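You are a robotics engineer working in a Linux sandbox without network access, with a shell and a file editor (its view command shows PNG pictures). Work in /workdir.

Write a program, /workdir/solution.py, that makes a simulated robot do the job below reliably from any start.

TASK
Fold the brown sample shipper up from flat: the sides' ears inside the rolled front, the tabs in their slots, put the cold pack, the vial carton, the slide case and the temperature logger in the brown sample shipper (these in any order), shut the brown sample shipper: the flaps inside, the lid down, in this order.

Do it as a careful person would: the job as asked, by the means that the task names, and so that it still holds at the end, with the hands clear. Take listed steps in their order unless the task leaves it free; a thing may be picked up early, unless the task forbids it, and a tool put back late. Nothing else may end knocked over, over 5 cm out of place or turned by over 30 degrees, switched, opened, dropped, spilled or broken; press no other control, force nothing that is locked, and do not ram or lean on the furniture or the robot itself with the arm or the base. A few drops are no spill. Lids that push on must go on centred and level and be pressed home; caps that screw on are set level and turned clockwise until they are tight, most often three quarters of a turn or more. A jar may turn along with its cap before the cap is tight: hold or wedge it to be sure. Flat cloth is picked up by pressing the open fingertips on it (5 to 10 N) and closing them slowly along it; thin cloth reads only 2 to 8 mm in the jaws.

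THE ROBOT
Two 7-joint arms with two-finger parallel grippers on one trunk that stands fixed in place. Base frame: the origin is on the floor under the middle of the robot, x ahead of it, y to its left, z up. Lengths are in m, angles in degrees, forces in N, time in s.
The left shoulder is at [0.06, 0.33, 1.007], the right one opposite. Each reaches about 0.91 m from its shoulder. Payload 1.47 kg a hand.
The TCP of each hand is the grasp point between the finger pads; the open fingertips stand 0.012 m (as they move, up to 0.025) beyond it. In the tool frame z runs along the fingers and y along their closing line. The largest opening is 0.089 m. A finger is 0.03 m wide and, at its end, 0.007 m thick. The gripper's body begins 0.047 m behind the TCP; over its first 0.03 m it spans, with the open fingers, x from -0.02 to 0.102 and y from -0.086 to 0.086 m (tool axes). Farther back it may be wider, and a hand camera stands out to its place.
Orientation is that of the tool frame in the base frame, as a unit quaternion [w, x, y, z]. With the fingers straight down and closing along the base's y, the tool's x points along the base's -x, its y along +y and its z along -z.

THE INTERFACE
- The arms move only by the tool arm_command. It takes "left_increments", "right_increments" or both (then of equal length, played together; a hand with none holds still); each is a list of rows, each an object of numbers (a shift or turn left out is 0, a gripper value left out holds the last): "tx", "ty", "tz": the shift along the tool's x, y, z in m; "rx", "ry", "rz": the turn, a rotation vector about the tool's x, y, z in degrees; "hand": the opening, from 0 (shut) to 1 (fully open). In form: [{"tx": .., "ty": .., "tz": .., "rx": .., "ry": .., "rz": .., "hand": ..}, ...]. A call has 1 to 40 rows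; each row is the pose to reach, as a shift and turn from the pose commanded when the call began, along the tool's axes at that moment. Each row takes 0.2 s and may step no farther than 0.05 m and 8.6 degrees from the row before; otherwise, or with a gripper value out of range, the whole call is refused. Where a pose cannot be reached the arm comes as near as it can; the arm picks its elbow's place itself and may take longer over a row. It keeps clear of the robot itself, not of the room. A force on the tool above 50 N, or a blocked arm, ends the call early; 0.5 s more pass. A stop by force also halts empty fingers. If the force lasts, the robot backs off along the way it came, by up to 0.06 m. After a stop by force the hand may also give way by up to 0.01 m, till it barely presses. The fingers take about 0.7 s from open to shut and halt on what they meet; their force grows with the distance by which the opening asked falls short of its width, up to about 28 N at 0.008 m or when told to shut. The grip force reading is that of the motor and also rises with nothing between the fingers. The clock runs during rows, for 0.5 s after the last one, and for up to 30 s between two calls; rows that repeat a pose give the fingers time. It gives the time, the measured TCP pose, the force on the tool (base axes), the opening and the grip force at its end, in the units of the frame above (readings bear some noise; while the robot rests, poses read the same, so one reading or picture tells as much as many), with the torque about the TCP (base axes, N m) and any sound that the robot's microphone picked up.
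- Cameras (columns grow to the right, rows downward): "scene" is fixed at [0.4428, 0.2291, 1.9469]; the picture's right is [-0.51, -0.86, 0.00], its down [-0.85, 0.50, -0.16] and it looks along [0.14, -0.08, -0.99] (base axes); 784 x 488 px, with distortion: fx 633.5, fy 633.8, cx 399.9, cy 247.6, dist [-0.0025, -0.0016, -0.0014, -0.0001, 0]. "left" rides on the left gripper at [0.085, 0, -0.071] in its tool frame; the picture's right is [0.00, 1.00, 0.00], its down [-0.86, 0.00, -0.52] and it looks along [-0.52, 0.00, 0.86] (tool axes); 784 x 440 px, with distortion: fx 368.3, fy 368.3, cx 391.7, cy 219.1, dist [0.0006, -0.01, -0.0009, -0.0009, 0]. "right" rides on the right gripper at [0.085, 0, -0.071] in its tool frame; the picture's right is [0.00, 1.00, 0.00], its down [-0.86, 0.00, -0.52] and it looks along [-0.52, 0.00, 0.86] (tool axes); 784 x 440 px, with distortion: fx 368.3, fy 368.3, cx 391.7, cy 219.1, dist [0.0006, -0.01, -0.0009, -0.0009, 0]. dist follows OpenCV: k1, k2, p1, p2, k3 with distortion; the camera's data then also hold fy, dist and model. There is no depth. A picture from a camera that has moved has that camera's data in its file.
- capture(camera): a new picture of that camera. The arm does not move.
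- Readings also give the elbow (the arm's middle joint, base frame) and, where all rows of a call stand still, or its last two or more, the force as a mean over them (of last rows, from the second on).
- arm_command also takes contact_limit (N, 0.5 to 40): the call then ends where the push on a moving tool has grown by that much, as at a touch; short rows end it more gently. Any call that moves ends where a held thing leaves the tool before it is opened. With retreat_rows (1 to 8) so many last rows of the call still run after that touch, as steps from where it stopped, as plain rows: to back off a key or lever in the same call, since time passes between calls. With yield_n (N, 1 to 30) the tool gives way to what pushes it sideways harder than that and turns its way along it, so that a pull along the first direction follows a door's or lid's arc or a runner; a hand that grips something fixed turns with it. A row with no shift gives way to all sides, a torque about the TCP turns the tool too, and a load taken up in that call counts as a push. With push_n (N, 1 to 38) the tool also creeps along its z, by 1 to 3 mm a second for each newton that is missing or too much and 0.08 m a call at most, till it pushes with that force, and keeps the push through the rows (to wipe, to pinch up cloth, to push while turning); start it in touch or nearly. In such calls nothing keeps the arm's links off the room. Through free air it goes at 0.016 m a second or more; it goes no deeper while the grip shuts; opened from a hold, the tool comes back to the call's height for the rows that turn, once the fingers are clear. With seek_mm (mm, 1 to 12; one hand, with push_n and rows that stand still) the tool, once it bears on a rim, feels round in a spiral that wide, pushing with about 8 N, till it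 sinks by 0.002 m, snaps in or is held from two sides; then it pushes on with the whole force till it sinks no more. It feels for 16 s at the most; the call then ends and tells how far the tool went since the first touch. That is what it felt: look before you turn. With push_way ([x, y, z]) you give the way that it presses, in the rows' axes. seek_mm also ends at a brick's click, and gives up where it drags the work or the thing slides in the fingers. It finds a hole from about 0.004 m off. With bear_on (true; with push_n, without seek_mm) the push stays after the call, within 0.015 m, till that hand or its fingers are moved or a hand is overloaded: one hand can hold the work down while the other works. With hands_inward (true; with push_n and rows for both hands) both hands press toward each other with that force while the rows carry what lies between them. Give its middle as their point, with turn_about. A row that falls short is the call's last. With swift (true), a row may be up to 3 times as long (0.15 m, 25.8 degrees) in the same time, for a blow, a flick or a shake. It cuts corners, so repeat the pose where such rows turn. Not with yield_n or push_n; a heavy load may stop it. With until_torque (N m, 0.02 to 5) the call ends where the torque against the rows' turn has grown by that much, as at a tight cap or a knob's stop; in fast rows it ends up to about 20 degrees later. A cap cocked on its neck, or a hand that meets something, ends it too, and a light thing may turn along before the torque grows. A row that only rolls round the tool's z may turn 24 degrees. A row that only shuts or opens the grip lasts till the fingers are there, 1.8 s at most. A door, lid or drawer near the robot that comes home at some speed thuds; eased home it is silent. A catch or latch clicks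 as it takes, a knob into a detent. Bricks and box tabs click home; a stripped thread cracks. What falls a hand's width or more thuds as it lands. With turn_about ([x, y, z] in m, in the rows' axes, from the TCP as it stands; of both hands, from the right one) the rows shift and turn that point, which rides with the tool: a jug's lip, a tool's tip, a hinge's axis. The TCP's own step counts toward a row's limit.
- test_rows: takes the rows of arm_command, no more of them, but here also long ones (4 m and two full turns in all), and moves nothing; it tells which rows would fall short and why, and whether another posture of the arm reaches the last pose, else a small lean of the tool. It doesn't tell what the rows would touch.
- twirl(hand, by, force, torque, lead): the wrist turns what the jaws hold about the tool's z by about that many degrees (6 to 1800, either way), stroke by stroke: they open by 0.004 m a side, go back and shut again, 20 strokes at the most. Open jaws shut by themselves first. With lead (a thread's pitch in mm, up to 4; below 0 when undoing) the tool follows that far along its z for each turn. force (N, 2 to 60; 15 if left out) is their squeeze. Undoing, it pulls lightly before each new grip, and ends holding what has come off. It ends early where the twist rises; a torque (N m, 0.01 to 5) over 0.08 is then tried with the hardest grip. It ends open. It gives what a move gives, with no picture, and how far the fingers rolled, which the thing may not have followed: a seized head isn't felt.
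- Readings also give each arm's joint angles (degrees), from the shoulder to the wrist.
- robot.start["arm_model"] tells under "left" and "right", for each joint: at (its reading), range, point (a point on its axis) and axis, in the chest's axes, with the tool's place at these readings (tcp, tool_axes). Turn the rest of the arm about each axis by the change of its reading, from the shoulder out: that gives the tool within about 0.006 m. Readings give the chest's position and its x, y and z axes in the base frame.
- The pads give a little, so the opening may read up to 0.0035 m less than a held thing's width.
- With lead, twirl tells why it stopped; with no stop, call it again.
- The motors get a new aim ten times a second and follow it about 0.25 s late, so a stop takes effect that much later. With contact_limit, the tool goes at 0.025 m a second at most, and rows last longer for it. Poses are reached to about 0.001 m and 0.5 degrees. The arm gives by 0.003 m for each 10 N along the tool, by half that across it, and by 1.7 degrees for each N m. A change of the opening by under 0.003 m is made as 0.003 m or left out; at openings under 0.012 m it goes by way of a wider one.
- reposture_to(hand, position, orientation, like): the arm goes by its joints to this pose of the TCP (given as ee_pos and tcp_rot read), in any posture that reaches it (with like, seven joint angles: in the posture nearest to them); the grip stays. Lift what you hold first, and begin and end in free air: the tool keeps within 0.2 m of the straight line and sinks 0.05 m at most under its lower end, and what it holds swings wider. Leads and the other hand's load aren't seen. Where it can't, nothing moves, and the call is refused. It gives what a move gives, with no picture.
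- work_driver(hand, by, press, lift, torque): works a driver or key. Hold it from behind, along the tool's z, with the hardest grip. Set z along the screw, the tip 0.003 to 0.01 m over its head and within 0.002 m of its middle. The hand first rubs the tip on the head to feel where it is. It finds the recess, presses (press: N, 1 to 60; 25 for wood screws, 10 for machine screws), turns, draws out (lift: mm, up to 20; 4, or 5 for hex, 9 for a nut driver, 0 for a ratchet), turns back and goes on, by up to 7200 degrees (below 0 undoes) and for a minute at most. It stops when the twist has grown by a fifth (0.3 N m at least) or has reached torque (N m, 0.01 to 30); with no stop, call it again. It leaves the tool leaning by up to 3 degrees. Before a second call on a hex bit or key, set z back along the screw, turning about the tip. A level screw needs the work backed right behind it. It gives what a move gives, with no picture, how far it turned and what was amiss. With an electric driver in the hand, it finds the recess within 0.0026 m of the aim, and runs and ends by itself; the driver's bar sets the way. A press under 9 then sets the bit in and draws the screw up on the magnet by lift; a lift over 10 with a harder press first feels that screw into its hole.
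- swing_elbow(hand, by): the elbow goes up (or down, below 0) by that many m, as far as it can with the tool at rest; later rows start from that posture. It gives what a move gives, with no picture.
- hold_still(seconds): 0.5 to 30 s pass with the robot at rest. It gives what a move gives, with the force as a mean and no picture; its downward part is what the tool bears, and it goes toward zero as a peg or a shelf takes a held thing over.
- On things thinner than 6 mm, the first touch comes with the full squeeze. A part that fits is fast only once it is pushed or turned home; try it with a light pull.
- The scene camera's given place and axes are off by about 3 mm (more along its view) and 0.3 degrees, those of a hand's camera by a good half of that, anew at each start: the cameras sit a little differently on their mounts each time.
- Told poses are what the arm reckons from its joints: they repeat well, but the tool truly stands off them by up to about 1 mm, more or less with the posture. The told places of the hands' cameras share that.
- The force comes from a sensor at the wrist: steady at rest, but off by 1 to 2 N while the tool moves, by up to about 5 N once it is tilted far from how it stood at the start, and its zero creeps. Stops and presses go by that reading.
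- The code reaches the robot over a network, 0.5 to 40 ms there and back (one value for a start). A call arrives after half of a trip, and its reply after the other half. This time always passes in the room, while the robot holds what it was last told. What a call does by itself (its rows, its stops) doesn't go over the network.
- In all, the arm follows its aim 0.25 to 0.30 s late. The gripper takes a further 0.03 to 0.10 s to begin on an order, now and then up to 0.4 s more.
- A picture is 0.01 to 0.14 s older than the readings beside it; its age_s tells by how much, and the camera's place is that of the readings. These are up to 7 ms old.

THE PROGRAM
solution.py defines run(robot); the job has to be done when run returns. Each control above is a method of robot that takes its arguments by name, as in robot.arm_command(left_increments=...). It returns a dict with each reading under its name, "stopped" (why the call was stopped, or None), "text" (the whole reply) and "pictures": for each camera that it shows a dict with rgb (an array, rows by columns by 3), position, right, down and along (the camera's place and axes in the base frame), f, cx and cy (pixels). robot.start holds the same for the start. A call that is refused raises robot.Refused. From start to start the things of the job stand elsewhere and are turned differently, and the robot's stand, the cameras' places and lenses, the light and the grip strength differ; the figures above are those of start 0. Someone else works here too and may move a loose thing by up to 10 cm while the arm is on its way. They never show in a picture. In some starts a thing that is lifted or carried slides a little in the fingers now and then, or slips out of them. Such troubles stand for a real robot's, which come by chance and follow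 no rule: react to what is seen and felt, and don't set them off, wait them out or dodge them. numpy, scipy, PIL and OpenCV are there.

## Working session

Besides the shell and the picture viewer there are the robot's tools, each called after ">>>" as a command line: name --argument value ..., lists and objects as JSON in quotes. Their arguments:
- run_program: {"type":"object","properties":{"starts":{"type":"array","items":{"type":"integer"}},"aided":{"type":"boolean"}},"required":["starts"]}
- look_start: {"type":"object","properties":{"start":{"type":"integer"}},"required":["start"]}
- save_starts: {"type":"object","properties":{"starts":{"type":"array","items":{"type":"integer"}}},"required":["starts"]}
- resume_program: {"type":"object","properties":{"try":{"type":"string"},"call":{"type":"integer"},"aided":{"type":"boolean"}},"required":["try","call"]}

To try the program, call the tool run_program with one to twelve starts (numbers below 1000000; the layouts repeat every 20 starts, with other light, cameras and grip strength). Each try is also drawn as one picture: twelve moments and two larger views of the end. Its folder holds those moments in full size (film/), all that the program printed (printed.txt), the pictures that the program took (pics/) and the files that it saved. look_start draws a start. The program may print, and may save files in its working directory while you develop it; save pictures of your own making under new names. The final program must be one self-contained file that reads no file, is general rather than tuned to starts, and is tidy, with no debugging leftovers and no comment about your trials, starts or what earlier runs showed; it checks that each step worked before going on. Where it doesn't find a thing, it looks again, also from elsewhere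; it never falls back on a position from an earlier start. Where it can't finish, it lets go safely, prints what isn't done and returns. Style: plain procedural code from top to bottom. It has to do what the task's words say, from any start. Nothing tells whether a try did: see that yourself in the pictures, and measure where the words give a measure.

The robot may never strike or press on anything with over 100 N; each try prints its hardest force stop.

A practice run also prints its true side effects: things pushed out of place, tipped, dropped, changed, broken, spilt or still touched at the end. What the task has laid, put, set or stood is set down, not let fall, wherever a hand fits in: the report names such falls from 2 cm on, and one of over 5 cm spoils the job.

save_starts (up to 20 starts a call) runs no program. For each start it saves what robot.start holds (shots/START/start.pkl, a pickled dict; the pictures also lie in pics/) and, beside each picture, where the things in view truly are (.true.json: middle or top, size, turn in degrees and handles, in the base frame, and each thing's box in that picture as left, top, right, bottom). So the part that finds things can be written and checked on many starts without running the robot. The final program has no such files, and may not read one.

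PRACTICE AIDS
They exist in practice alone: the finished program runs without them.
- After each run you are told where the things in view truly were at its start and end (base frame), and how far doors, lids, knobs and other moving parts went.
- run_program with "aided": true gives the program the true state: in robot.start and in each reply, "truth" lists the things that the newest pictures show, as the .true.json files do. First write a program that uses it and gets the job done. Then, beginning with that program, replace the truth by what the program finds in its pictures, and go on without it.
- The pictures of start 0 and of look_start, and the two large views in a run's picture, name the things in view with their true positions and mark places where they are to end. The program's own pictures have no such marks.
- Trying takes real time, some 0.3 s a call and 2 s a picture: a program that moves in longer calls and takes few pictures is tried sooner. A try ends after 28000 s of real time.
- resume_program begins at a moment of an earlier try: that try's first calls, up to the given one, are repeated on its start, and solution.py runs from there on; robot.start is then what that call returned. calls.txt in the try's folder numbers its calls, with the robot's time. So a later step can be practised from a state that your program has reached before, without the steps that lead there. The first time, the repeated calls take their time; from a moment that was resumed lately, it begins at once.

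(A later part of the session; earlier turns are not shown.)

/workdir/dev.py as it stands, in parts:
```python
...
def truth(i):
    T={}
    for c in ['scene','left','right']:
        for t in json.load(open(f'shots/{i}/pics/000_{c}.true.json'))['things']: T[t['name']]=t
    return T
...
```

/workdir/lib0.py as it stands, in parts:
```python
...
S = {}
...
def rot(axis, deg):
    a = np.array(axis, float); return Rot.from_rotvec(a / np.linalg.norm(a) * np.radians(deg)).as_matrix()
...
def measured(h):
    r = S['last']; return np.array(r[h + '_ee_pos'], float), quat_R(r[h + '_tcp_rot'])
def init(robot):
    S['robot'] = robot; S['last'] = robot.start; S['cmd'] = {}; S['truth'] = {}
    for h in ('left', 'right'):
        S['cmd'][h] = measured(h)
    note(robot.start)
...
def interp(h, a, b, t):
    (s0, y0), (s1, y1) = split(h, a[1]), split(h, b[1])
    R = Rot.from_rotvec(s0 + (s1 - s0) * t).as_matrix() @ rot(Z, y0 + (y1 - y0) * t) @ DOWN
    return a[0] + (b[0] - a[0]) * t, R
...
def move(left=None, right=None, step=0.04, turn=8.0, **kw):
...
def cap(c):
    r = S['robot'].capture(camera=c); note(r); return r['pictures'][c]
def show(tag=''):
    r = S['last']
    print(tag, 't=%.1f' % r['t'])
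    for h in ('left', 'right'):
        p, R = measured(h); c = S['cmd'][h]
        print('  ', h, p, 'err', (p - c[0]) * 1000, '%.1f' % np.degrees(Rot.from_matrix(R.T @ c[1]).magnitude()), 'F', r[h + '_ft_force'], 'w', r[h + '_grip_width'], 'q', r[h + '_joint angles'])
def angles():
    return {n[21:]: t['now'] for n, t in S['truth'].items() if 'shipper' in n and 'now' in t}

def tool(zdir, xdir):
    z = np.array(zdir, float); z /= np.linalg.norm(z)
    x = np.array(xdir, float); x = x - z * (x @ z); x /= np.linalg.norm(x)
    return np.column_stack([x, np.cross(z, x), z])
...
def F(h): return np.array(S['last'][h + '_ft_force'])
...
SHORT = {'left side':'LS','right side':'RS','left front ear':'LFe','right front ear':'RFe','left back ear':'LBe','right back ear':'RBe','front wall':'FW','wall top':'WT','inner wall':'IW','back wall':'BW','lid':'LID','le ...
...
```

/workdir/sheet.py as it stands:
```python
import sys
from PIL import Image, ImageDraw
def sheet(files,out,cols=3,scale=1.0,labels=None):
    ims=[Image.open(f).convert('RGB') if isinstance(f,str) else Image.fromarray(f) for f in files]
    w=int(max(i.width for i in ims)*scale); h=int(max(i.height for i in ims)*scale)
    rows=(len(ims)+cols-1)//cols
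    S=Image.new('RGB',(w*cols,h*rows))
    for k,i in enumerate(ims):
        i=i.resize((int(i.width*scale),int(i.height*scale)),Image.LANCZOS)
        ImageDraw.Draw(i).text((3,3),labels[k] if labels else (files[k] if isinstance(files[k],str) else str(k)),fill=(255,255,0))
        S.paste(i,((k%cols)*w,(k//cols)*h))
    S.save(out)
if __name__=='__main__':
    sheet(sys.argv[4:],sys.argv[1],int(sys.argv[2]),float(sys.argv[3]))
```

>>> run_program --starts '[9,2]' --aided true

```text
start 9: the program ran to its end; ended at 67 s after 49 calls; force stops 11, the hardest at 76 N; side effects: none; picture: runs/014_start9/film.png
truly, at the start (base frame, m): brown sample shipper middle [0.517, 0.077, 0.851], turned -4.0 degrees; cold pack middle [0.42, -0.233, 0.858], turned -79.0 degrees; brown sample shipper inside top [0.517, 0.079, 0.853], turned -4.0 degrees; vial carton middle [0.508, -0.18, 0.861], turned -87.0 degrees; slide case middle [0.57, -0.206, 0.858], turned -102.0 degrees; temperature logger middle [0.661, -0.187, 0.858], turned -73.0 degrees; brown sample shipper left side middle [0.418, 0.084, 0.851], turned to 0.0 degrees (shut 90.0, open 0.0); brown sample shipper left back ear middle [0.426, 0.197, 0.851], turned to 0.0 degrees (shut 90.0, open 0.0); brown sample shipper left front ear middle [0.41, -0.033, 0.851], turned to -0.0 degrees (shut 90.0, open 0.0); brown sample shipper back wall middle [0.524, 0.191, 0.851], turned to -0.0 degrees (shut 90.0, open 0.0); brown sample shipper left lid wing middle [0.443, 0.309, 0.851], turned to 0.0 degrees (shut 90.0, open 0.0); brown sample shipper inner wall middle [0.505, -0.088, 0.851], turned to 0.0 degrees (shut 90.0, open 0.0); brown sample shipper front wall middle [0.509, -0.037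, 0.851], turned to -0.0 degrees (shut 90.0, open 0.0); brown sample shipper wall top middle [0.507, -0.063, 0.851], turned to 0.0 degrees (shut 90.0, open 0.0); brown sample shipper lid middle [0.532, 0.3, 0.851], turned to 0.0 degrees (shut 90.0, open 0.0); brown sample shipper right side middle [0.616, 0.07, 0.851], turned to 0.0 degrees (shut 90.0, open 0.0)
truly, at the end (base frame, m): brown sample shipper middle [0.523, 0.078, 0.852], turned -3.0 degrees; cold pack middle [0.42, -0.233, 0.858], turned -79.0 degrees; brown sample shipper inside top [0.523, 0.08, 0.853], turned -3.0 degrees; vial carton middle [0.508, -0.18, 0.861], turned -87.0 degrees; slide case middle [0.57, -0.206, 0.858], turned -102.0 degrees; temperature logger middle [0.661, -0.187, 0.858], turned -73.0 degrees; brown sample shipper lid middle [0.534, 0.301, 0.851], turned to 0.0 degrees (shut 90.0, open 0.0); brown sample shipper back wall middle [0.529, 0.193, 0.852], turned to -0.0 degrees (shut 90.0, open 0.0); brown sample shipper left lid wing middle [0.445, 0.309, 0.852], turned to 0.3 degrees (shut 90.0, open 0.0); brown sample shipper left back ear middle [0.43, 0.197, 0.852], turned to 0.0 degrees (shut 90.0, open 0.0); brown sample shipper right lid wing middle [0.623, 0.3, 0.855], turned to 10.6 degrees (shut 90.0, open 0.0); brown sample shipper lid flap middle [0.539, 0.406, 0.852], turned to 0.1 degrees (shut 90.0, open 0.0); brown sample shipper right back ear middle [0.627, 0.187, 0.852], turned to 0.0 degrees (shut 90.0, open 0.0); fresh pipette tip middle [0.722, 0.48, 0.912], turned -90.0 degrees; fresh pipette tip middle [0.722, 0.499, 0.912], turned -90.0 degrees; brown sample shipper left side middle [0.424, 0.083, 0.852], turned to 0.0 degrees (shut 90.0, open 0.0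)
truly, parts that move: brown sample shipper left side turns from 90 (shut) to 0 (open) degrees: 0 at the start, 0 to 0 on the way, 0 at the end; brown sample shipper left back ear turns from 90 (shut) to 0 (open) degrees: 0 at the start, 0 to 0 on the way, 0 at the end; brown sample shipper left front ear turns from 90 (shut) to 0 (open) degrees: -0 at the start, -0 to -0 on the way, -0 at the end; brown sample shipper back wall turns from 90 (shut) to 0 (open) degrees: -0 at the start, -0.1 to -0 on the way, -0 at the end; brown sample shipper left lid wing turns from 90 (shut) to 0 (open) degrees: 0 at the start, 0 to 0.3 on the way, 0.3 at the end; brown sample shipper inner wall turns from 90 (shut) to 0 (open) degrees: 0 at the start, 0 to 0 on the way, 0 at the end; brown sample shipper front wall turns from 90 (shut) to 0 (open) degrees: -0 at the start, -0 to -0 on the way, -0 at the end; brown sample shipper wall top turns from 90 (shut) to 0 (open) degrees: 0 at the start, 0 to 0 on the way, 0 at the end
anded pose is now the measured one
push FL [0.5 1.8 1. ] FR [-0.9  1.   0.2] RW=10 ([0.522, 0.08, 0.852], -3.0, 0)
STOP stopped in row 3 (left hand): the force on the tool passed its limit at 58 N (the readings are from after the stop); the commanded pose is now the measured one
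lift FL [ 1.  -0.4  0.2] FR [-0.6  0.7 -0.6] RW=10 ([0.522, 0.08, 0.851], -3.0, 0)
STOP stopped in row 3 (left hand): the force on the tool passed its limit at 58 N (the readings are from after the stop); the commanded pose is now the measured one
free FL [ 0.8 -0.1  0.3] FR [-0.3 -0.1 -0.6] RW=10 ([0.522, 0.08, 0.852], -3.0, 0)
STOP stopped in row 11 (left hand): the force on the tool passed its limit at 56 N (the readings are from after the stop); the commanded pose is now the measured one
in FL [0.4 0.1 0.7] FR [-1.   0.4 -0.3] RW=10 ([0.522, 0.08, 0.852], -3.0, 0)
STOP stopped in row 3 (left hand): the force on the tool passed its limit at 76 N (the readings are from after the stop); the commanded pose is now the measured one
45 FL [0.3 1.  1.5] FR [-1.4  0.2 -0.7] RW=10 ([0.522, 0.079, 0.852], -3.0, 0)
STOP stopped in row 3 (left hand): the force on the tool passed its limit at 70 N (the readings are from after the stop); the commanded pose is now the measured one
90 FL [0.2 0.6 1.1] FR [-0.8  0.1 -0.4] RW=10 ([0.523, 0.079, 0.852], -3.0, 0)
STOP stopped in row 3 (left hand): the force on the tool passed its limit at 57 N (the readings are from after the stop); the commanded pose is now the measured one
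130 FL [ 1.2 -0.2  0. ] FR [-0.4  0.6 -1. ] RW=10 ([0.523, 0.079, 0.852], -3.0, 0)
150 FL [-0.1 -0.5  0.4] FR [ 0.   0.2 -0.4] RW=10 ([0.523, 0.079, 0.852], -3.0, 0)
130 FL [ 0.4 -0.6  0.6] FR [ 0.   0.1 -0.3] RW=10 ([0.523, 0.079, 0.852], -3.0, 0)
100 FL [ 0.8 -0.2  0.2] FR [-0.1  0.2 -0.4] RW=10 ([0.523, 0.079, 0.852], -3.0, 0)
80 FL [ 0.3 -0.4  0.3] FR [ 0.   0.1 -0.7] RW=10 ([0.523, 0.079, 0.852], -3.0, 0)
150 FL [ 0.5 -0.3  0.6] FR [ 0.   0.2 -0.7] RW=10 ([0.523, 0.079, 0.852], -3.0, 0)
178 FL [ 1.5 -0.8  2. ] FR [ 0.   0.  -0.4] RW=10 ([0.523, 0.079, 0.851], -3.0, 0)
130 FL [ 0.8 -0.5  0.4] FR [ 0.2  0.2 -0.5] RW=10 ([0.523, 0.078, 0.852], -3.0, 0)
100 FL [ 0.5 -0.6  0.4] FR [ 0.   0.2 -0.5] RW=10 ([0.523, 0.078, 0.852], -3.0, 0)
80 FL [ 0.7 -0.5  0.3] FR [-0.1  0.3 -0.4] RW=10 ([0.523, 0.078, 0.852], -3.0, 0)
rest FL [ 0.7 -0.5 -0.1] FR [-0.2  0.2 -0.6] RW=10 ([0.523, 0.078, 0.852], -3.0, 0)
 FL [ 0.7 -0.5 -0.1] FR [-0.2  0.2 -0.6] RW=10 ([0.523, 0.078, 0.852], -3.0, 0)

start 2: the program ran to its end; ended at 67 s after 49 calls; force stops 0; side effects: shipper lid is still touched; picture: runs/014_start2/film.png
truly, at the start (base frame, m): brown sample shipper middle [0.428, 0.086, 0.851], turned 9.0 degrees; cold pack middle [0.379, -0.2, 0.858], turned -6.0 degrees; brown sample shipper inside top [0.428, 0.088, 0.853], turned 9.0 degrees; vial carton middle [0.47, -0.187, 0.861], turned -91.0 degrees; slide case middle [0.527, -0.188, 0.858], turned -97.0 degrees; temperature logger middle [0.585, -0.1, 0.858], turned -78.0 degrees; brown sample shipper left side middle [0.33, 0.071, 0.851], turned to 0.0 degrees (shut 90.0, open 0.0); brown sample shipper left back ear middle [0.314, 0.184, 0.851], turned to 0.0 degrees (shut 90.0, open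 0.0); brown sample shipper back wall middle [0.411, 0.199, 0.851], turned to -0.0 degrees (shut 90.0, open 0.0); brown sample shipper left front ear middle [0.348, -0.044, 0.851], turned to -0.0 degrees (shut 90.0, open 0.0); brown sample shipper right side middle [0.526, 0.101, 0.851], turned to 0.0 degrees (shut 90.0, open 0.0); brown sample shipper front wall middle [0.445, -0.027, 0.851], turned to -0.0 degrees (shut 90.0, open 0.0); brown sample shipper inner wall middle [0.453, -0.078, 0.851], turned to 0.0 degrees (shut 90.0, open 0.0); brown sample shipper right back ear middle [0.509, 0.213, 0.851], turned to 0.0 degrees (shut 90.0, open 0.0); brown sample shipper wall top middle [0.449, -0.053, 0.851], turned to 0.0 degrees (shut 90.0, open 0.0); brown sample shipper lid middle [0.395, 0.307, 0.851], turned to 0.0 degrees (shut 90.0, open 0.0)
truly, at the end (base frame, m): brown sample shipper middle [0.433, 0.089, 0.852], turned 9.0 degrees; cold pack middle [0.379, -0.2, 0.858], turned -6.0 degrees; brown sample shipper inside top [0.432, 0.09, 0.853], turned 9.0 degrees; vial carton middle [0.47, -0.187, 0.861], turned -91.0 degrees; slide case middle [0.527, -0.188, 0.858], turned -97.0 degrees; brown sample shipper lid middle [0.397, 0.309, 0.851], turned to 0.1 degrees (shut 90.0, open 0.0); brown sample shipper back wall middle [0.415, 0.202, 0.851], turned to -0.1 degrees (shut 90.0, open 0.0); brown sample shipper left lid wing middle [0.308, 0.298, 0.852], turned to 0.4 degrees (shut 90.0, open 0.0); brown sample shipper lid flap middle [0.384, 0.394, 0.87], turned to 90.6 degrees (shut 90.0, open 0.0); brown sample shipper left back ear middle [0.317, 0.185, 0.852], turned to 0.0 degrees (shut 90.0, open 0.0); brown sample shipper right lid wing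 middle [0.485, 0.326, 0.852], turned to 0.2 degrees (shut 90.0, open 0.0); brown sample shipper right back ear middle [0.512, 0.217, 0.852], turned to -0.0 degrees (shut 90.0, open 0.0); brown sample shipper left side middle [0.335, 0.073, 0.851], turned to 0.0 degrees (shut 90.0, open 0.0); brown sample shipper right side middle [0.531, 0.104, 0.852], turned to -0.0 degrees (shut 90.0, open 0.0); brown sample shipper front wall middle [0.451, -0.024, 0.852], turned to 0.0 degrees (shut 90.0, open 0.0); brown sample shipper left front ear middle [0.353, -0.042, 0.852], turned to 0.0 degrees (shut 90.0, open 0.0)
truly, parts that move: brown sample shipper left side turns from 90 (shut) to 0 (open) degrees: 0 at the start, 0 to 0 on the way, 0 at the end; brown sample shipper left back ear turns from 90 (shut) to 0 (open) degrees: 0 at the start, 0 to 0 on the way, 0 at the end; brown sample shipper back wall turns from 90 (shut) to 0 (open) degrees: -0 at the start, -0.1 to -0 on the way, -0.1 at the end; brown sample shipper left front ear turns from 90 (shut) to 0 (open) degrees: -0 at the start, -0 to -0 on the way, 0 at the end; brown sample shipper right side turns from 90 (shut) to 0 (open) degrees: 0 at the start, 0 to 0 on the way, -0 at the end; brown sample shipper front wall turns from 90 (shut) to 0 (open) degrees: -0 at the start, -0 to -0 on the way, 0 at the end; brown sample shipper inner wall turns from 90 (shut) to 0 (open) degrees: 0 at the start, 0 to 0 on the way, 0 at the end; brown sample shipper right back ear turns from 90 (shut) to 0 (open) degrees: 0 at the start, 0 to 0 on the way, -0 at the end
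7]  ([0.431, 0.09, 0.852], 9.0, 0)
free FL [-0.4 -0.1  0.6] FR [-5.6 -6.9 28.7]  ([0.431, 0.09, 0.852], 9.0, 0)
in FL [8.8 2.3 0.6] FR [-5.8 -7.1 28.7] RW=2 ([0.431, 0.09, 0.852], 9.0, 0)
45 FL [-0.1  0.1  0.2] FR [-5.3 -6.  28.3]  ([0.432, 0.091, 0.852], 10.0, 0)
90 FL [-0.4 -0.1  0.4] FR [-5.3 -5.9 28.4]  ([0.432, 0.091, 0.852], 10.0, 0)
130 FL [-0.5  0.   0.4] FR [-5.8 -6.  28.6]  ([0.432, 0.091, 0.852], 10.0, 0)
150 FL [ 0.  -0.5  1. ] FR [-5.4 -5.8 28.3]  ([0.432, 0.091, 0.852], 10.0, 0)
165 FL [-0.1 -0.1  0.3] FR [-5.5 -5.8 28.4]  ([0.432, 0.091, 0.852], 10.0, 0)
178 FL [0.  0.1 0.8] FR [-5.4 -5.5 28.4]  ([0.432, 0.091, 0.852], 10.0, 0)
130 FL [-0.4  0.   0.3] FR [-5.1 -5.5 28.1]  ([0.432, 0.091, 0.852], 10.0, 0)
100 FL [-0.4 -0.1  0.4] FR [-5.7 -6.2 29.3]  ([0.432, 0.091, 0.852], 10.0, 0)
80 FL [-0.3  0.4  0. ] FR [-5.8 -6.4 29.7]  ([0.432, 0.091, 0.852], 10.0, 0)
rest FL [0.  0.2 0.2] FR [-5.5 -6.4 29.5]  ([0.432, 0.091, 0.852], 10.0, 0)
 FL [0.  0.2 0.2] FR [-5.5 -6.4 29.5]  ([0.432, 0.091, 0.852], 10.0, 0)
push FL [-0.6 20.8  0.3] FR [-5.3 -9.8 30.1] FL=0 ([0.433, 0.089, 0.852], 9.0, 0)
lift FL [-1.4 18.7  5.3] FR [ -5.3 -10.1  30. ] FL=27 ([0.433, 0.089, 0.852], 9.0, 0)
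free FL [0.  0.  0.3] FR [-5.3 -9.9 30.1] FL=7 ([0.433, 0.089, 0.852], 9.0, 0)
in FL [-3.3 18.5  2.3] FR [ -5.  -10.   30.2] FL=8 ([0.433, 0.089, 0.852], 9.0, 0)
45 FL [-1.9  8.4  4.5] FR [-4.8 -9.3 29.6] FL=49 ([0.433, 0.088, 0.852], 9.0, 0)
90 FL [0.7 3.6 0.1] FR [-4.9 -9.7 29.9] FL=92 ([0.433, 0.088, 0.852], 9.0, 0)
130 FL [0.2 2.7 2.1] FR [-5.1 -9.6 29.9] FL=130 ([0.433, 0.088, 0.852], 9.0, 0)
150 FL [1.3 1.4 2.7] FR [-5.  -9.4 29.5] FL=151 ([0.433, 0.088, 0.852], 9.0, 0)
130 FL [-1.3  0.8  1.7] FR [-4.9 -9.6 29.9] FL=132 ([0.433, 0.089, 0.852], 9.0, 0)
100 FL [-0.7  0.6  1.4] FR [-4.9 -9.4 29.9] FL=105 ([0.433, 0.089, 0.852], 9.0, 0)
80 FL [-0.6  0.1  0.5] FR [-4.7 -8.7 29.5] FL=84 ([0.433, 0.089, 0.852], 9.0, 0)
150 FL [0.9 1.2 3. ] FR [-4.7 -9.1 29.4] FL=151 ([0.433, 0.089, 0.852], 9.0, 0)
178 FL [-2.   1.2  8.5] FR [-4.9 -8.9 29.5] FL=172 ([0.433, 0.089, 0.852], 9.0, 0)
130 FL [-1.1  0.7  1.3] FR [-4.7 -9.  29.6] FL=133 ([0.433, 0.089, 0.852], 9.0, 0)
100 FL [-0.6  0.1  0.9] FR [-4.9 -9.1 29.5] FL=104 ([0.433, 0.089, 0.852], 9.0, 0)
80 FL [-0.3 -0.1  0.5] FR [-4.9 -9.  29.6] FL=90 ([0.433, 0.089, 0.852], 9.0, 0)
rest FL [-0.1  0.1  0.2] FR [-5.1 -9.3 29.6] FL=90 ([0.433, 0.089, 0.852], 9.0, 0)
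 FL [-0.1  0.1  0.2] FR [-5.1 -9.3 29.6] FL=90 ([0.433, 0.089, 0.852], 9.0, 0)
```

```bash
cd /workdir; ls runs | tail -2; for d in $(ls runs | tail -2); do cat runs/$d/printed.txt; done
```

```text
014_start2
014_start9
hold FL [-0.6  0.   0.7] FR [-3.8 -5.2 21. ]  ([0.429, 0.088, 0.852], 8.0, 0)
push FL [11.9  3.   0.4] FR [-5.5 -8.5 29.4] RW=3 ([0.43, 0.089, 0.852], 9.0, 0)
lift FL [-0.1 -0.1  0.3] FR [-5.7 -7.  28.7]  ([0.431, 0.09, 0.852], 9.0, 0)
free FL [-0.4 -0.1  0.6] FR [-5.6 -6.9 28.7]  ([0.431, 0.09, 0.852], 9.0, 0)
in FL [8.8 2.3 0.6] FR [-5.8 -7.1 28.7] RW=2 ([0.431, 0.09, 0.852], 9.0, 0)
45 FL [-0.1  0.1  0.2] FR [-5.3 -6.  28.3]  ([0.432, 0.091, 0.852], 10.0, 0)
90 FL [-0.4 -0.1  0.4] FR [-5.3 -5.9 28.4]  ([0.432, 0.091, 0.852], 10.0, 0)
130 FL [-0.5  0.   0.4] FR [-5.8 -6.  28.6]  ([0.432, 0.091, 0.852], 10.0, 0)
150 FL [ 0.  -0.5  1. ] FR [-5.4 -5.8 28.3]  ([0.432, 0.091, 0.852], 10.0, 0)
165 FL [-0.1 -0.1  0.3] FR [-5.5 -5.8 28.4]  ([0.432, 0.091, 0.852], 10.0, 0)
178 FL [0.  0.1 0.8] FR [-5.4 -5.5 28.4]  ([0.432, 0.091, 0.852], 10.0, 0)
130 FL [-0.4  0.   0.3] FR [-5.1 -5.5 28.1]  ([0.432, 0.091, 0.852], 10.0, 0)
100 FL [-0.4 -0.1  0.4] FR [-5.7 -6.2 29.3]  ([0.432, 0.091, 0.852], 10.0, 0)
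80 FL [-0.3  0.4  0. ] FR [-5.8 -6.4 29.7]  ([0.432, 0.091, 0.852], 10.0, 0)
rest FL [0.  0.2 0.2] FR [-5.5 -6.4 29.5]  ([0.432, 0.091, 0.852], 10.0, 0)
 FL [0.  0.2 0.2] FR [-5.5 -6.4 29.5]  ([0.432, 0.091, 0.852], 10.0, 0)
push FL [-0.6 20.8  0.3] FR [-5.3 -9.8 30.1] FL=0 ([0.433, 0.089, 0.852], 9.0, 0)
lift FL [-1.4 18.7  5.3] FR [ -5.3 -10.1  30. ] FL=27 ([0.433, 0.089, 0.852], 9.0, 0)
free FL [0.  0.  0.3] FR [-5.3 -9.9 30.1] FL=7 ([0.433, 0.089, 0.852], 9.0, 0)
in FL [-3.3 18.5  2.3] FR [ -5.  -10.   30.2] FL=8 ([0.433, 0.089, 0.852], 9.0, 0)
45 FL [-1.9  8.4  4.5] FR [-4.8 -9.3 29.6] FL=49 ([0.433, 0.088, 0.852], 9.0, 0)
90 FL [0.7 3.6 0.1] FR [-4.9 -9.7 29.9] FL=92 ([0.433, 0.088, 0.852], 9.0, 0)
130 FL [0.2 2.7 2.1] FR [-5.1 -9.6 29.9] FL=130 ([0.433, 0.088, 0.852], 9.0, 0)
150 FL [1.3 1.4 2.7] FR [-5.  -9.4 29.5] FL=151 ([0.433, 0.088, 0.852], 9.0, 0)
130 FL [-1.3  0.8  1.7] FR [-4.9 -9.6 29.9] FL=132 ([0.433, 0.089, 0.852], 9.0, 0)
100 FL [-0.7  0.6  1.4] FR [-4.9 -9.4 29.9] FL=105 ([0.433, 0.089, 0.852], 9.0, 0)
80 FL [-0.6  0.1  0.5] FR [-4.7 -8.7 29.5] FL=84 ([0.433, 0.089, 0.852], 9.0, 0)
150 FL [0.9 1.2 3. ] FR [-4.7 -9.1 29.4] FL=151 ([0.433, 0.089, 0.852], 9.0, 0)
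178 FL [-2.   1.2  8.5] FR [-4.9 -8.9 29.5] FL=172 ([0.433, 0.089, 0.852], 9.0, 0)
130 FL [-1.1  0.7  1.3] FR [-4.7 -9.  29.6] FL=133 ([0.433, 0.089, 0.852], 9.0, 0)
100 FL [-0.6  0.1  0.9] FR [-4.9 -9.1 29.5] FL=104 ([0.433, 0.089, 0.852], 9.0, 0)
80 FL [-0.3 -0.1  0.5] FR [-4.9 -9.  29.6] FL=90 ([0.433, 0.089, 0.852], 9.0, 0)
rest FL [-0.1  0.1  0.2] FR [-5.1 -9.3 29.6] FL=90 ([0.433, 0.089, 0.852], 9.0, 0)
 FL [-0.1  0.1  0.2] FR [-5.1 -9.3 29.6] FL=90 ([0.433, 0.089, 0.852], 9.0, 0)
hold FL [ 0.4 -0.1  0.3] FR [-3.8 -4.2 18.1]  ([0.518, 0.078, 0.852], -4.0, 0)
push FL [14.4  1.3  0.1] FR [-7.1 -6.9 28.6] RW=1 ([0.519, 0.08, 0.852], -3.0, 0)
lift FL [ 0.  -0.3  0.2] FR [-7.9 -7.1 29.2]  ([0.52, 0.081, 0.852], -3.0, 0)
free FL [-0.7 -0.5  2.2] FR [-7.6 -6.3 28.8]  ([0.52, 0.081, 0.852], -3.0, 0)
in FL [12.9 -0.8  0.5] FR [-8.2 -7.2 29.5] RW=2 ([0.52, 0.081, 0.852], -3.0, 0)
45 FL [ 0.1 -0.5  0.5] FR [-7.7 -5.8 29. ] RW=11 ([0.521, 0.081, 0.852], -2.0, 0)
90 FL [ 0.4 -0.3  0.6] FR [-7.  -4.8 28.5] RW=11 ([0.521, 0.081, 0.852], -3.0, 0)
130 FL [ 0.2 -0.2  0.4] FR [-7.3 -5.2 28.9] RW=11 ([0.521, 0.081, 0.852], -3.0, 0)
150 FL [ 0.2 -0.3 -0.1] FR [-6.9 -5.1 28.8] RW=11 ([0.521, 0.081, 0.852], -3.0, 0)
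165 FL [ 0.6 -0.1  0.3] FR [-6.9 -5.2 28.5] RW=11 ([0.521, 0.081, 0.852], -3.0, 0)
178 FL [-0.7 -1.2  4.6] FR [-6.8 -4.6 28.6] RW=10 ([0.521, 0.081, 0.852], -3.0, 0)
130 FL [ 0.3 -0.5  0.3] FR [-7.  -4.7 28.7] RW=10 ([0.521, 0.081, 0.852], -3.0, 0)
100 FL [-0.1 -0.1  0.2] FR [-6.8 -4.7 28.6] RW=10 ([0.521, 0.081, 0.852], -3.0, 0)
80 FL [ 0.6 -0.3  0.3] FR [-7.  -4.9 28.7] RW=10 ([0.521, 0.081, 0.852], -3.0, 0)
rest FL [ 0.3 -0.3 -0.1] FR [-5.9 -3.4 27.8] RW=10 ([0.521, 0.082, 0.852], -3.0, 0)
 FL [ 0.3 -0.3 -0.1] FR [-5.9 -3.4 27.8] RW=10 ([0.521, 0.082, 0.852], -3.0, 0)
STOP stopped in row 12 (left hand): the force on the tool passed its limit at 61 N (the readings are from after the stop); the commanded pose is now the measured one
STOP stopped in row 3 (left hand): the force on the tool passed its limit at 73 N (the readings are from after the stop); the commanded pose is now the measured one
STOP stopped in row 3 (left hand): the force on the tool passed its limit at 56 N (the readings are from after the stop); the commanded pose is now the measured one
STOP stopped in row 3 (left hand): the force on the tool passed its limit at 55 N (the readings are from after the stop); the commanded pose is now the measured one
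STOP stopped in row 11 (left hand): the force on the tool passed its limit at 54 N (the readings are from after the stop); the commanded pose is now the measured one
push FL [0.5 1.8 1. ] FR [-0.9  1.   0.2] RW=10 ([0.522, 0.08, 0.852], -3.0, 0)
STOP stopped in row 3 (left hand): the force on the tool passed its limit at 58 N (the readings are from after the stop); the commanded pose is now the measured one
lift FL [ 1.  -0.4  0.2] FR [-0.6  0.7 -0.6] RW=10 ([0.522, 0.08, 0.851], -3.0, 0)
STOP stopped in row 3 (left hand): the force on the tool passed its limit at 58 N (the readings are from after the stop); the commanded pose is now the measured one
free FL [ 0.8 -0.1  0.3] FR [-0.3 -0.1 -0.6] RW=10 ([0.522, 0.08, 0.852], -3.0, 0)
STOP stopped in row 11 (left hand): the force on the tool passed its limit at 56 N (the readings are from after the stop); the commanded pose is now the measured one
in FL [0.4 0.1 0.7] FR [-1.   0.4 -0.3] RW=10 ([0.522, 0.08, 0.852], -3.0, 0)
STOP stopped in row 3 (left hand): the force on the tool passed its limit at 76 N (the readings are from after the stop); the commanded pose is now the measured one
45 FL [0.3 1.  1.5] FR [-1.4  0.2 -0.7] RW=10 ([0.522, 0.079, 0.852], -3.0, 0)
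STOP stopped in row 3 (left hand): the force on the tool passed its limit at 70 N (the readings are from after the stop); the commanded pose is now the measured one
90 FL [0.2 0.6 1.1] FR [-0.8  0.1 -0.4] RW=10 ([0.523, 0.079, 0.852], -3.0, 0)
STOP stopped in row 3 (left hand): the force on the tool passed its limit at 57 N (the readings are from after the stop); the commanded pose is now the measured one
130 FL [ 1.2 -0.2  0. ] FR [-0.4  0.6 -1. ] RW=10 ([0.523, 0.079, 0.852], -3.0, 0)
150 FL [-0.1 -0.5  0.4] FR [ 0.   0.2 -0.4] RW=10 ([0.523, 0.079, 0.852], -3.0, 0)
130 FL [ 0.4 -0.6  0.6] FR [ 0.   0.1 -0.3] RW=10 ([0.523, 0.079, 0.852], -3.0, 0)
100 FL [ 0.8 -0.2  0.2] FR [-0.1  0.2 -0.4] RW=10 ([0.523, 0.079, 0.852], -3.0, 0)
80 FL [ 0.3 -0.4  0.3] FR [ 0.   0.1 -0.7] RW=10 ([0.523, 0.079, 0.852], -3.0, 0)
150 FL [ 0.5 -0.3  0.6] FR [ 0.   0.2 -0.7] RW=10 ([0.523, 0.079, 0.852], -3.0, 0)
178 FL [ 1.5 -0.8  2. ] FR [ 0.   0.  -0.4] RW=10 ([0.523, 0.079, 0.851], -3.0, 0)
130 FL [ 0.8 -0.5  0.4] FR [ 0.2  0.2 -0.5] RW=10 ([0.523, 0.078, 0.852], -3.0, 0)
100 FL [ 0.5 -0.6  0.4] FR [ 0.   0.2 -0.5] RW=10 ([0.523, 0.078, 0.852], -3.0, 0)
80 FL [ 0.7 -0.5  0.3] FR [-0.1  0.3 -0.4] RW=10 ([0.523, 0.078, 0.852], -3.0, 0)
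rest FL [ 0.7 -0.5 -0.1] FR [-0.2  0.2 -0.6] RW=10 ([0.523, 0.078, 0.852], -3.0, 0)
 FL [ 0.7 -0.5 -0.1] FR [-0.2  0.2 -0.6] RW=10 ([0.523, 0.078, 0.852], -3.0, 0)
```

View /workdir/runs/014_start9/film.png

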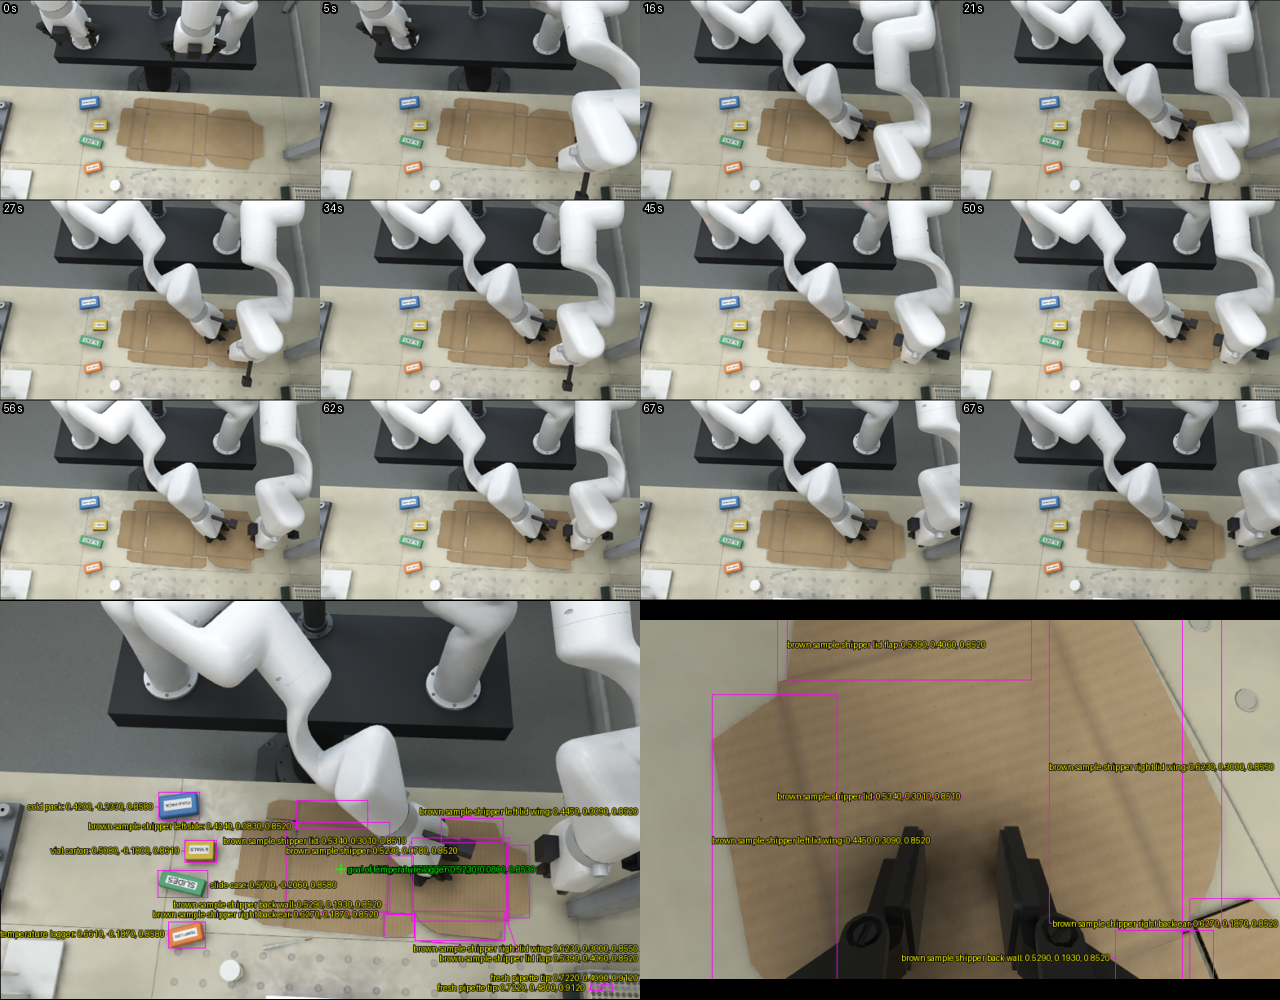

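```bash
cd /workdir
python3 -c "
from dev import *
import matplotlib
" 2>&1 | tail -1; cat > lay.py <<'E'
from dev import *
N=['cold pack','vial carton','slide case','temperature logger']; C=[(60,110,220),(230,210,40),(40,170,80),(240,130,30)]
ims=[]
for i in range(20):
    T=truth(i); b=T['brown sample shipper']; a=np.radians(b['yaw']); R=np.array([[np.cos(a),-np.sin(a)],[np.sin(a),np.cos(a)]])
    im=np.full((400,300,3),255,np.uint8)
    px=lambda p:np.round(np.c_[p[:,1]*0.9+390,p[:,0]*0.9+170]).astype(np.int32)
    cv2.fillPoly(im,[px(np.array([[-73,-188],[73,-188],[77,-146],[121,-146],[121,0],[-121,0],[-121,-146],[-77,-146]]))],(190,150,110))
    for n,c in zip(N,C):
        if n not in T: print(i,'missing',n); continue
        t=T[n]; y=np.radians(t['yaw']); r=np.array([[np.cos(y),-np.sin(y)],[np.sin(y),np.cos(y)]])
        P=(np.array([[1,1],[1,-1],[-1,-1],[-1,1]])*np.array(t['size'][:2])/2@r.T+t['centre'][:2]-np.array(b['centre'][:2]))@R*1000
        cv2.fillPoly(im,[px(P)],c)
    cv2.line(im,(int(390-225*.9),0),(int(390-225*.9),400),(255,0,0))
    cv2.putText(im,'%d yaw %d'%(i,b['yaw']),(5,15),0,0.5,(0,0,0)); im[:,0]=0; im[0]=0
    ims.append(im)
from sheet import sheet
sheet(ims,'v/a.png',7,0.7,['']*20)
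E
python3 lay.py
```

```text
ModuleNotFoundError: No module named 'matplotlib'
```

View /workdir/v/a.png

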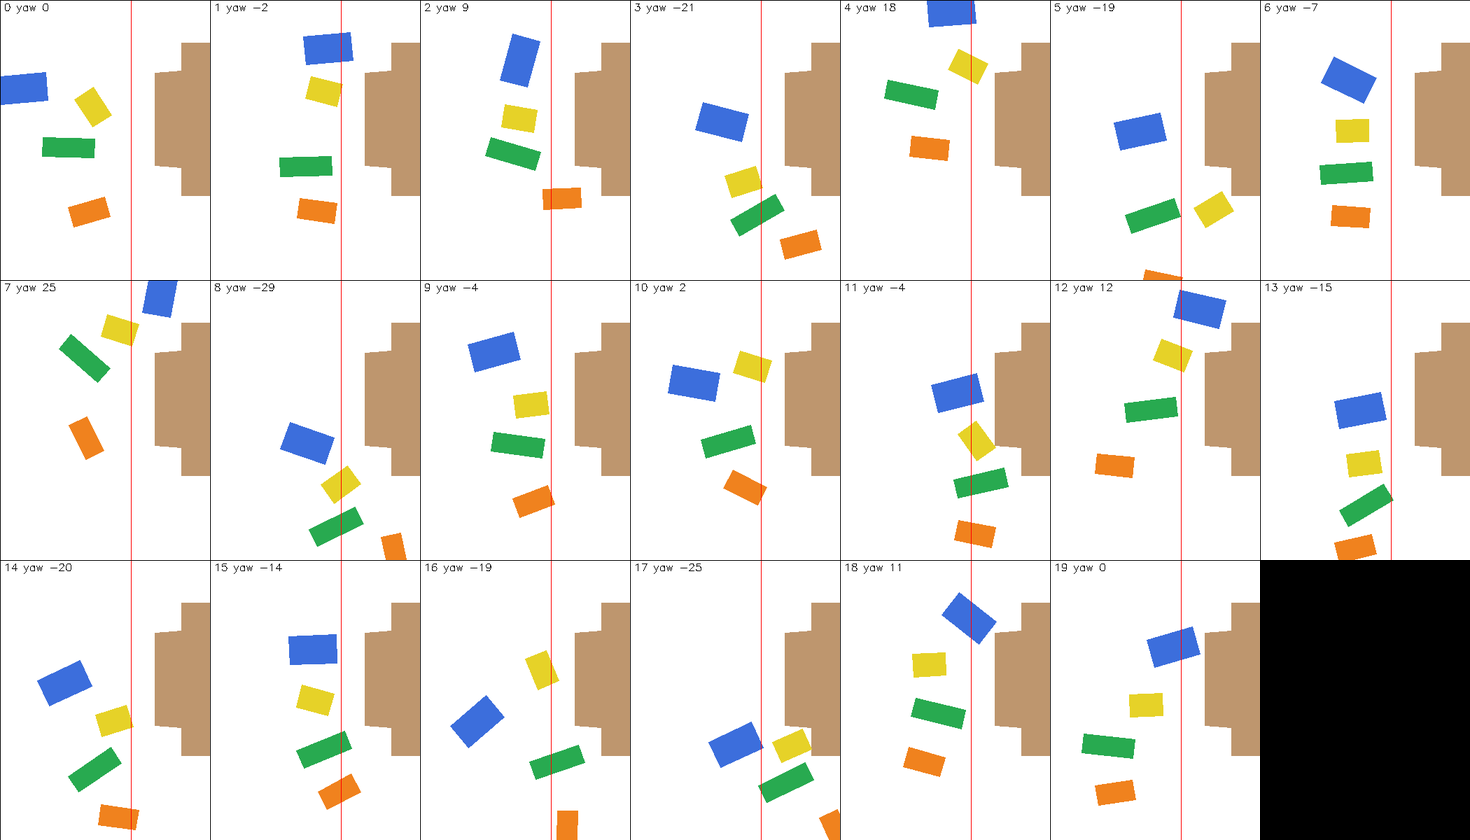

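```bash
cd /workdir && cat > lib1.py <<'E'
U, V, W = X, Y, Z
class Fail(Exception): pass
def go(**kw):
    r = move(**kw)
    snd = [(k, r[k]) for k in r if 'sound' in k or 'hear' in k or 'mic' in k]
    if snd: print('   SOUND', snd)
    if r['stopped'] and 'contact_limit' not in kw: raise Fail(r['stopped'])
    return r
def boxset():
    t = S['truth']['brown sample shipper']
    S['o'] = np.array([t['centre'][0], t['centre'][1], 0.85]); S['Rb'] = rot(Z, t['yaw'])
def tipz(g): return -29.6 + np.sqrt(55 ** 2 - (g / 2 - 9) ** 2)
def pose(p, z, x, local, g=None):
    R = S['Rb'] @ tool(z, x)
    return (S['o'] + (S['Rb'] @ np.array(p, float) - R @ np.array(local, float)) / 1000, R, None if g is None else g / 89.0)
def where(h, local):
    p, R = measured(h); return S['Rb'].T @ ((p - S['o']) * 1000 + R @ np.array(local, float))
def FB(h): return S['Rb'].T @ F(h)
def sind(a): return np.sin(np.radians(a))
def cosd(a): return np.cos(np.radians(a))
def st(tag=''):
    a = angles(); t = S['truth']['brown sample shipper']
    d = S['Rb'].T @ (np.array(t['centre']) - S['o']) * 1000
    print('%5.1f %-8s' % (S['last']['t'], tag), 'L', np.round(FB('left'), 1), 'R', np.round(FB('right'), 1), ' '.join('%s=%d' % (SHORT[k], round(a[k])) for k in SHORT if abs(a.get(k, 0)) > 0.9), '| d', np.round(d), t['yaw'], t['tilt'])
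def hold(h, u, v, away, lean, n, g=44, w=3, cam=1):
    away = np.array(away, float); away /= np.linalg.norm(away)
    z = -W * cosd(lean) - away * sind(lean)
    x = -away * cam; loc = (-15 * cam, 0, tipz(g))
    go(**{h: [pose((u, v, 130) + away * 60, z, x, loc, g), pose((u, v, w + 5), z, x, loc)]})
    go(**{h: pose((u, v, w - 6), z, x, loc)}, contact_limit=4)
    R = S['cmd'][h][1]
    go(**{h: [S['cmd'][h]] * 6}, push_n=n, push_way=[float(v) for v in R.T @ -Z], bear_on=True); st('hold')
def release(h, up=60):
    p, R = measured(h); S['cmd'][h] = (p, R)
    go(**{h: (p + Z * up / 1000, R)})
def fold(h, hinge, out, L, amax, push=20, r=None, first=True):
    hinge = np.array(list(hinge) + [0.0]); out = np.array(out, float); tip = (-15, 0, tipz(0))
    fp = lambda d, w, g=None: pose(hinge + out * d + W * w, -W, out, tip, g)
    tp = lambda: np.round([(where(h, tip) - hinge) @ out, where(h, tip)[2]], 1)
    go(**{h: [fp(L + 8, 90, 0), fp(L + 8, 8), fp(L + 5, -0.5)]})
    k = 5
    for i in range(4):
        go(**{h: [fp(L - k, -0.3 * k)] * 2}, step=0.005); st('push %s' % tp())
        f = FB(h) @ out
        if f > push - 2: break
        k += (push - f) / 2.0
    go(**{h: [fp(L * cosd(a) - k, -0.3 * k + L * sind(a)) for a in (8, 16, 24)]}); st('lift %s' % tp())
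    go(**{h: [fp(L + 8, 16), fp(L + 7, -0.3)]}); st('free')
    r = r or L - 9
    k *= 0.8
    def arc(a):
        s, co = sind(a), cosd(a)
        kk = np.interp(a, [20, 60], [k, 2.5]); d = np.interp(a, [0, 50, 85], [7, 7, 10])
        if a <= 90: return fp(L * co + 1.5 * s - kk, 1.5 + L * s - 1.5 * co - d)
        return fp(r * co + 1.5 * s - kk * s, 1.5 + r * s - 1.5 * co + kk * co)
    go(**{h: arc(7)}, step=0.005); st('in %s' % tp())
    last = 7
    for a in [45] + list(amax):
        go(**{h: [arc(b) for b in np.linspace(last, a, int(abs(a - last) / 10) + 2)[1:]]}); last = a; st(a)
    go(**{h: [fp(L * 0.6, L + 5), fp(L * 0.6, 90)]}); st('rest')
def ear(h, su, sv, x, amax=125):
    tip = (0, 0, tipz(0))
    fp = lambda a, w, r=42: pose((su * (80 - r * sind(a)), sv * (88.3 + r * cosd(a)), w), -W, x, tip, 0)
    go(**{h: [fp(-55, 90, 50), fp(-55, 22, 50)]})
    go(**{h: [fp(a, 22) for a in np.arange(-30, 61, 15)]}); st('ear60')
    go(**{h: [fp(a, 22) for a in np.linspace(60, amax, 5)]}); st('earmax')
    go(**{h: [fp(90, 22), fp(60, 22), fp(35, 25, 50), fp(35, 90, 50)]}); st('earrest')
E
cat > e6.py <<'E'
def run(robot):
    init(robot); boxset()
    try: job()
    except Fail as e: print('FAIL', e); show()
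    cap('left'); cap('right'); cap('scene'); st('end')
def job():
    go(left=pose((130, 60, 200), -W, U, (0, 0, 24), 0))
    hold('right', -10, -25, (0, -1, 0), 40, 36)
    cap('right'); cap('scene'); boxset()
    fold('left', (76.5, 20), U, 44.5, [138]); boxset()
    ear('left', 1, 1, U)
    go(left=pose((0, 170, 130), -W, U, (0, 0, 24), 0))
    go(left=pose((-100, 150, 130), -W, -U, (0, 0, 24), 0)); boxset()
    fold('left', (-76.5, 20), -U, 44.5, [138]); boxset()
    ear('left', -1, 1, -U)
    go(left=pose((-100, 170, 170), -W, -U, (0, 0, 24), 0))
    release('right', 100)
    go(right=pose((80, -200, 160), -W, U, (0, 0, 24), 0))
    hold('left', 0, 35, (0, 1, 0), 30, 25); boxset()
    cap('left'); cap('right')
    ear('right', 1, -1, U)
    go(right=pose((0, -200, 130), -W, -V, (0, 0, 24), 0))
    ear('right', -1, -1, -V); boxset()
    tip = (-15, 0, tipz(0))
    fp = lambda v, w: pose((0, v, w), -W, -V, tip, 0)
    go(right=[fp(-191, 90), fp(-191, 8), fp(-190, -0.5)])
    go(right=fp(-185.5 + 5, -1.5), step=0.005); st('push')
    cap('right')
    for a in (10, 20, 35, 50, 65, 80):
        d = np.interp(a, [0, 30, 60], [3, 4, 10]); k = np.interp(a, [20, 50], [6, 2])
        go(right=fp(-91.5 - 94 * cosd(a) + k, 1.5 + 94 * sind(a) - d), step=0.01); st(a)
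    go(right=fp(-190, 110)); st('free')
E
cat lib0.py lib1.py e6.py > solution.py
```

```text
(no output)
```

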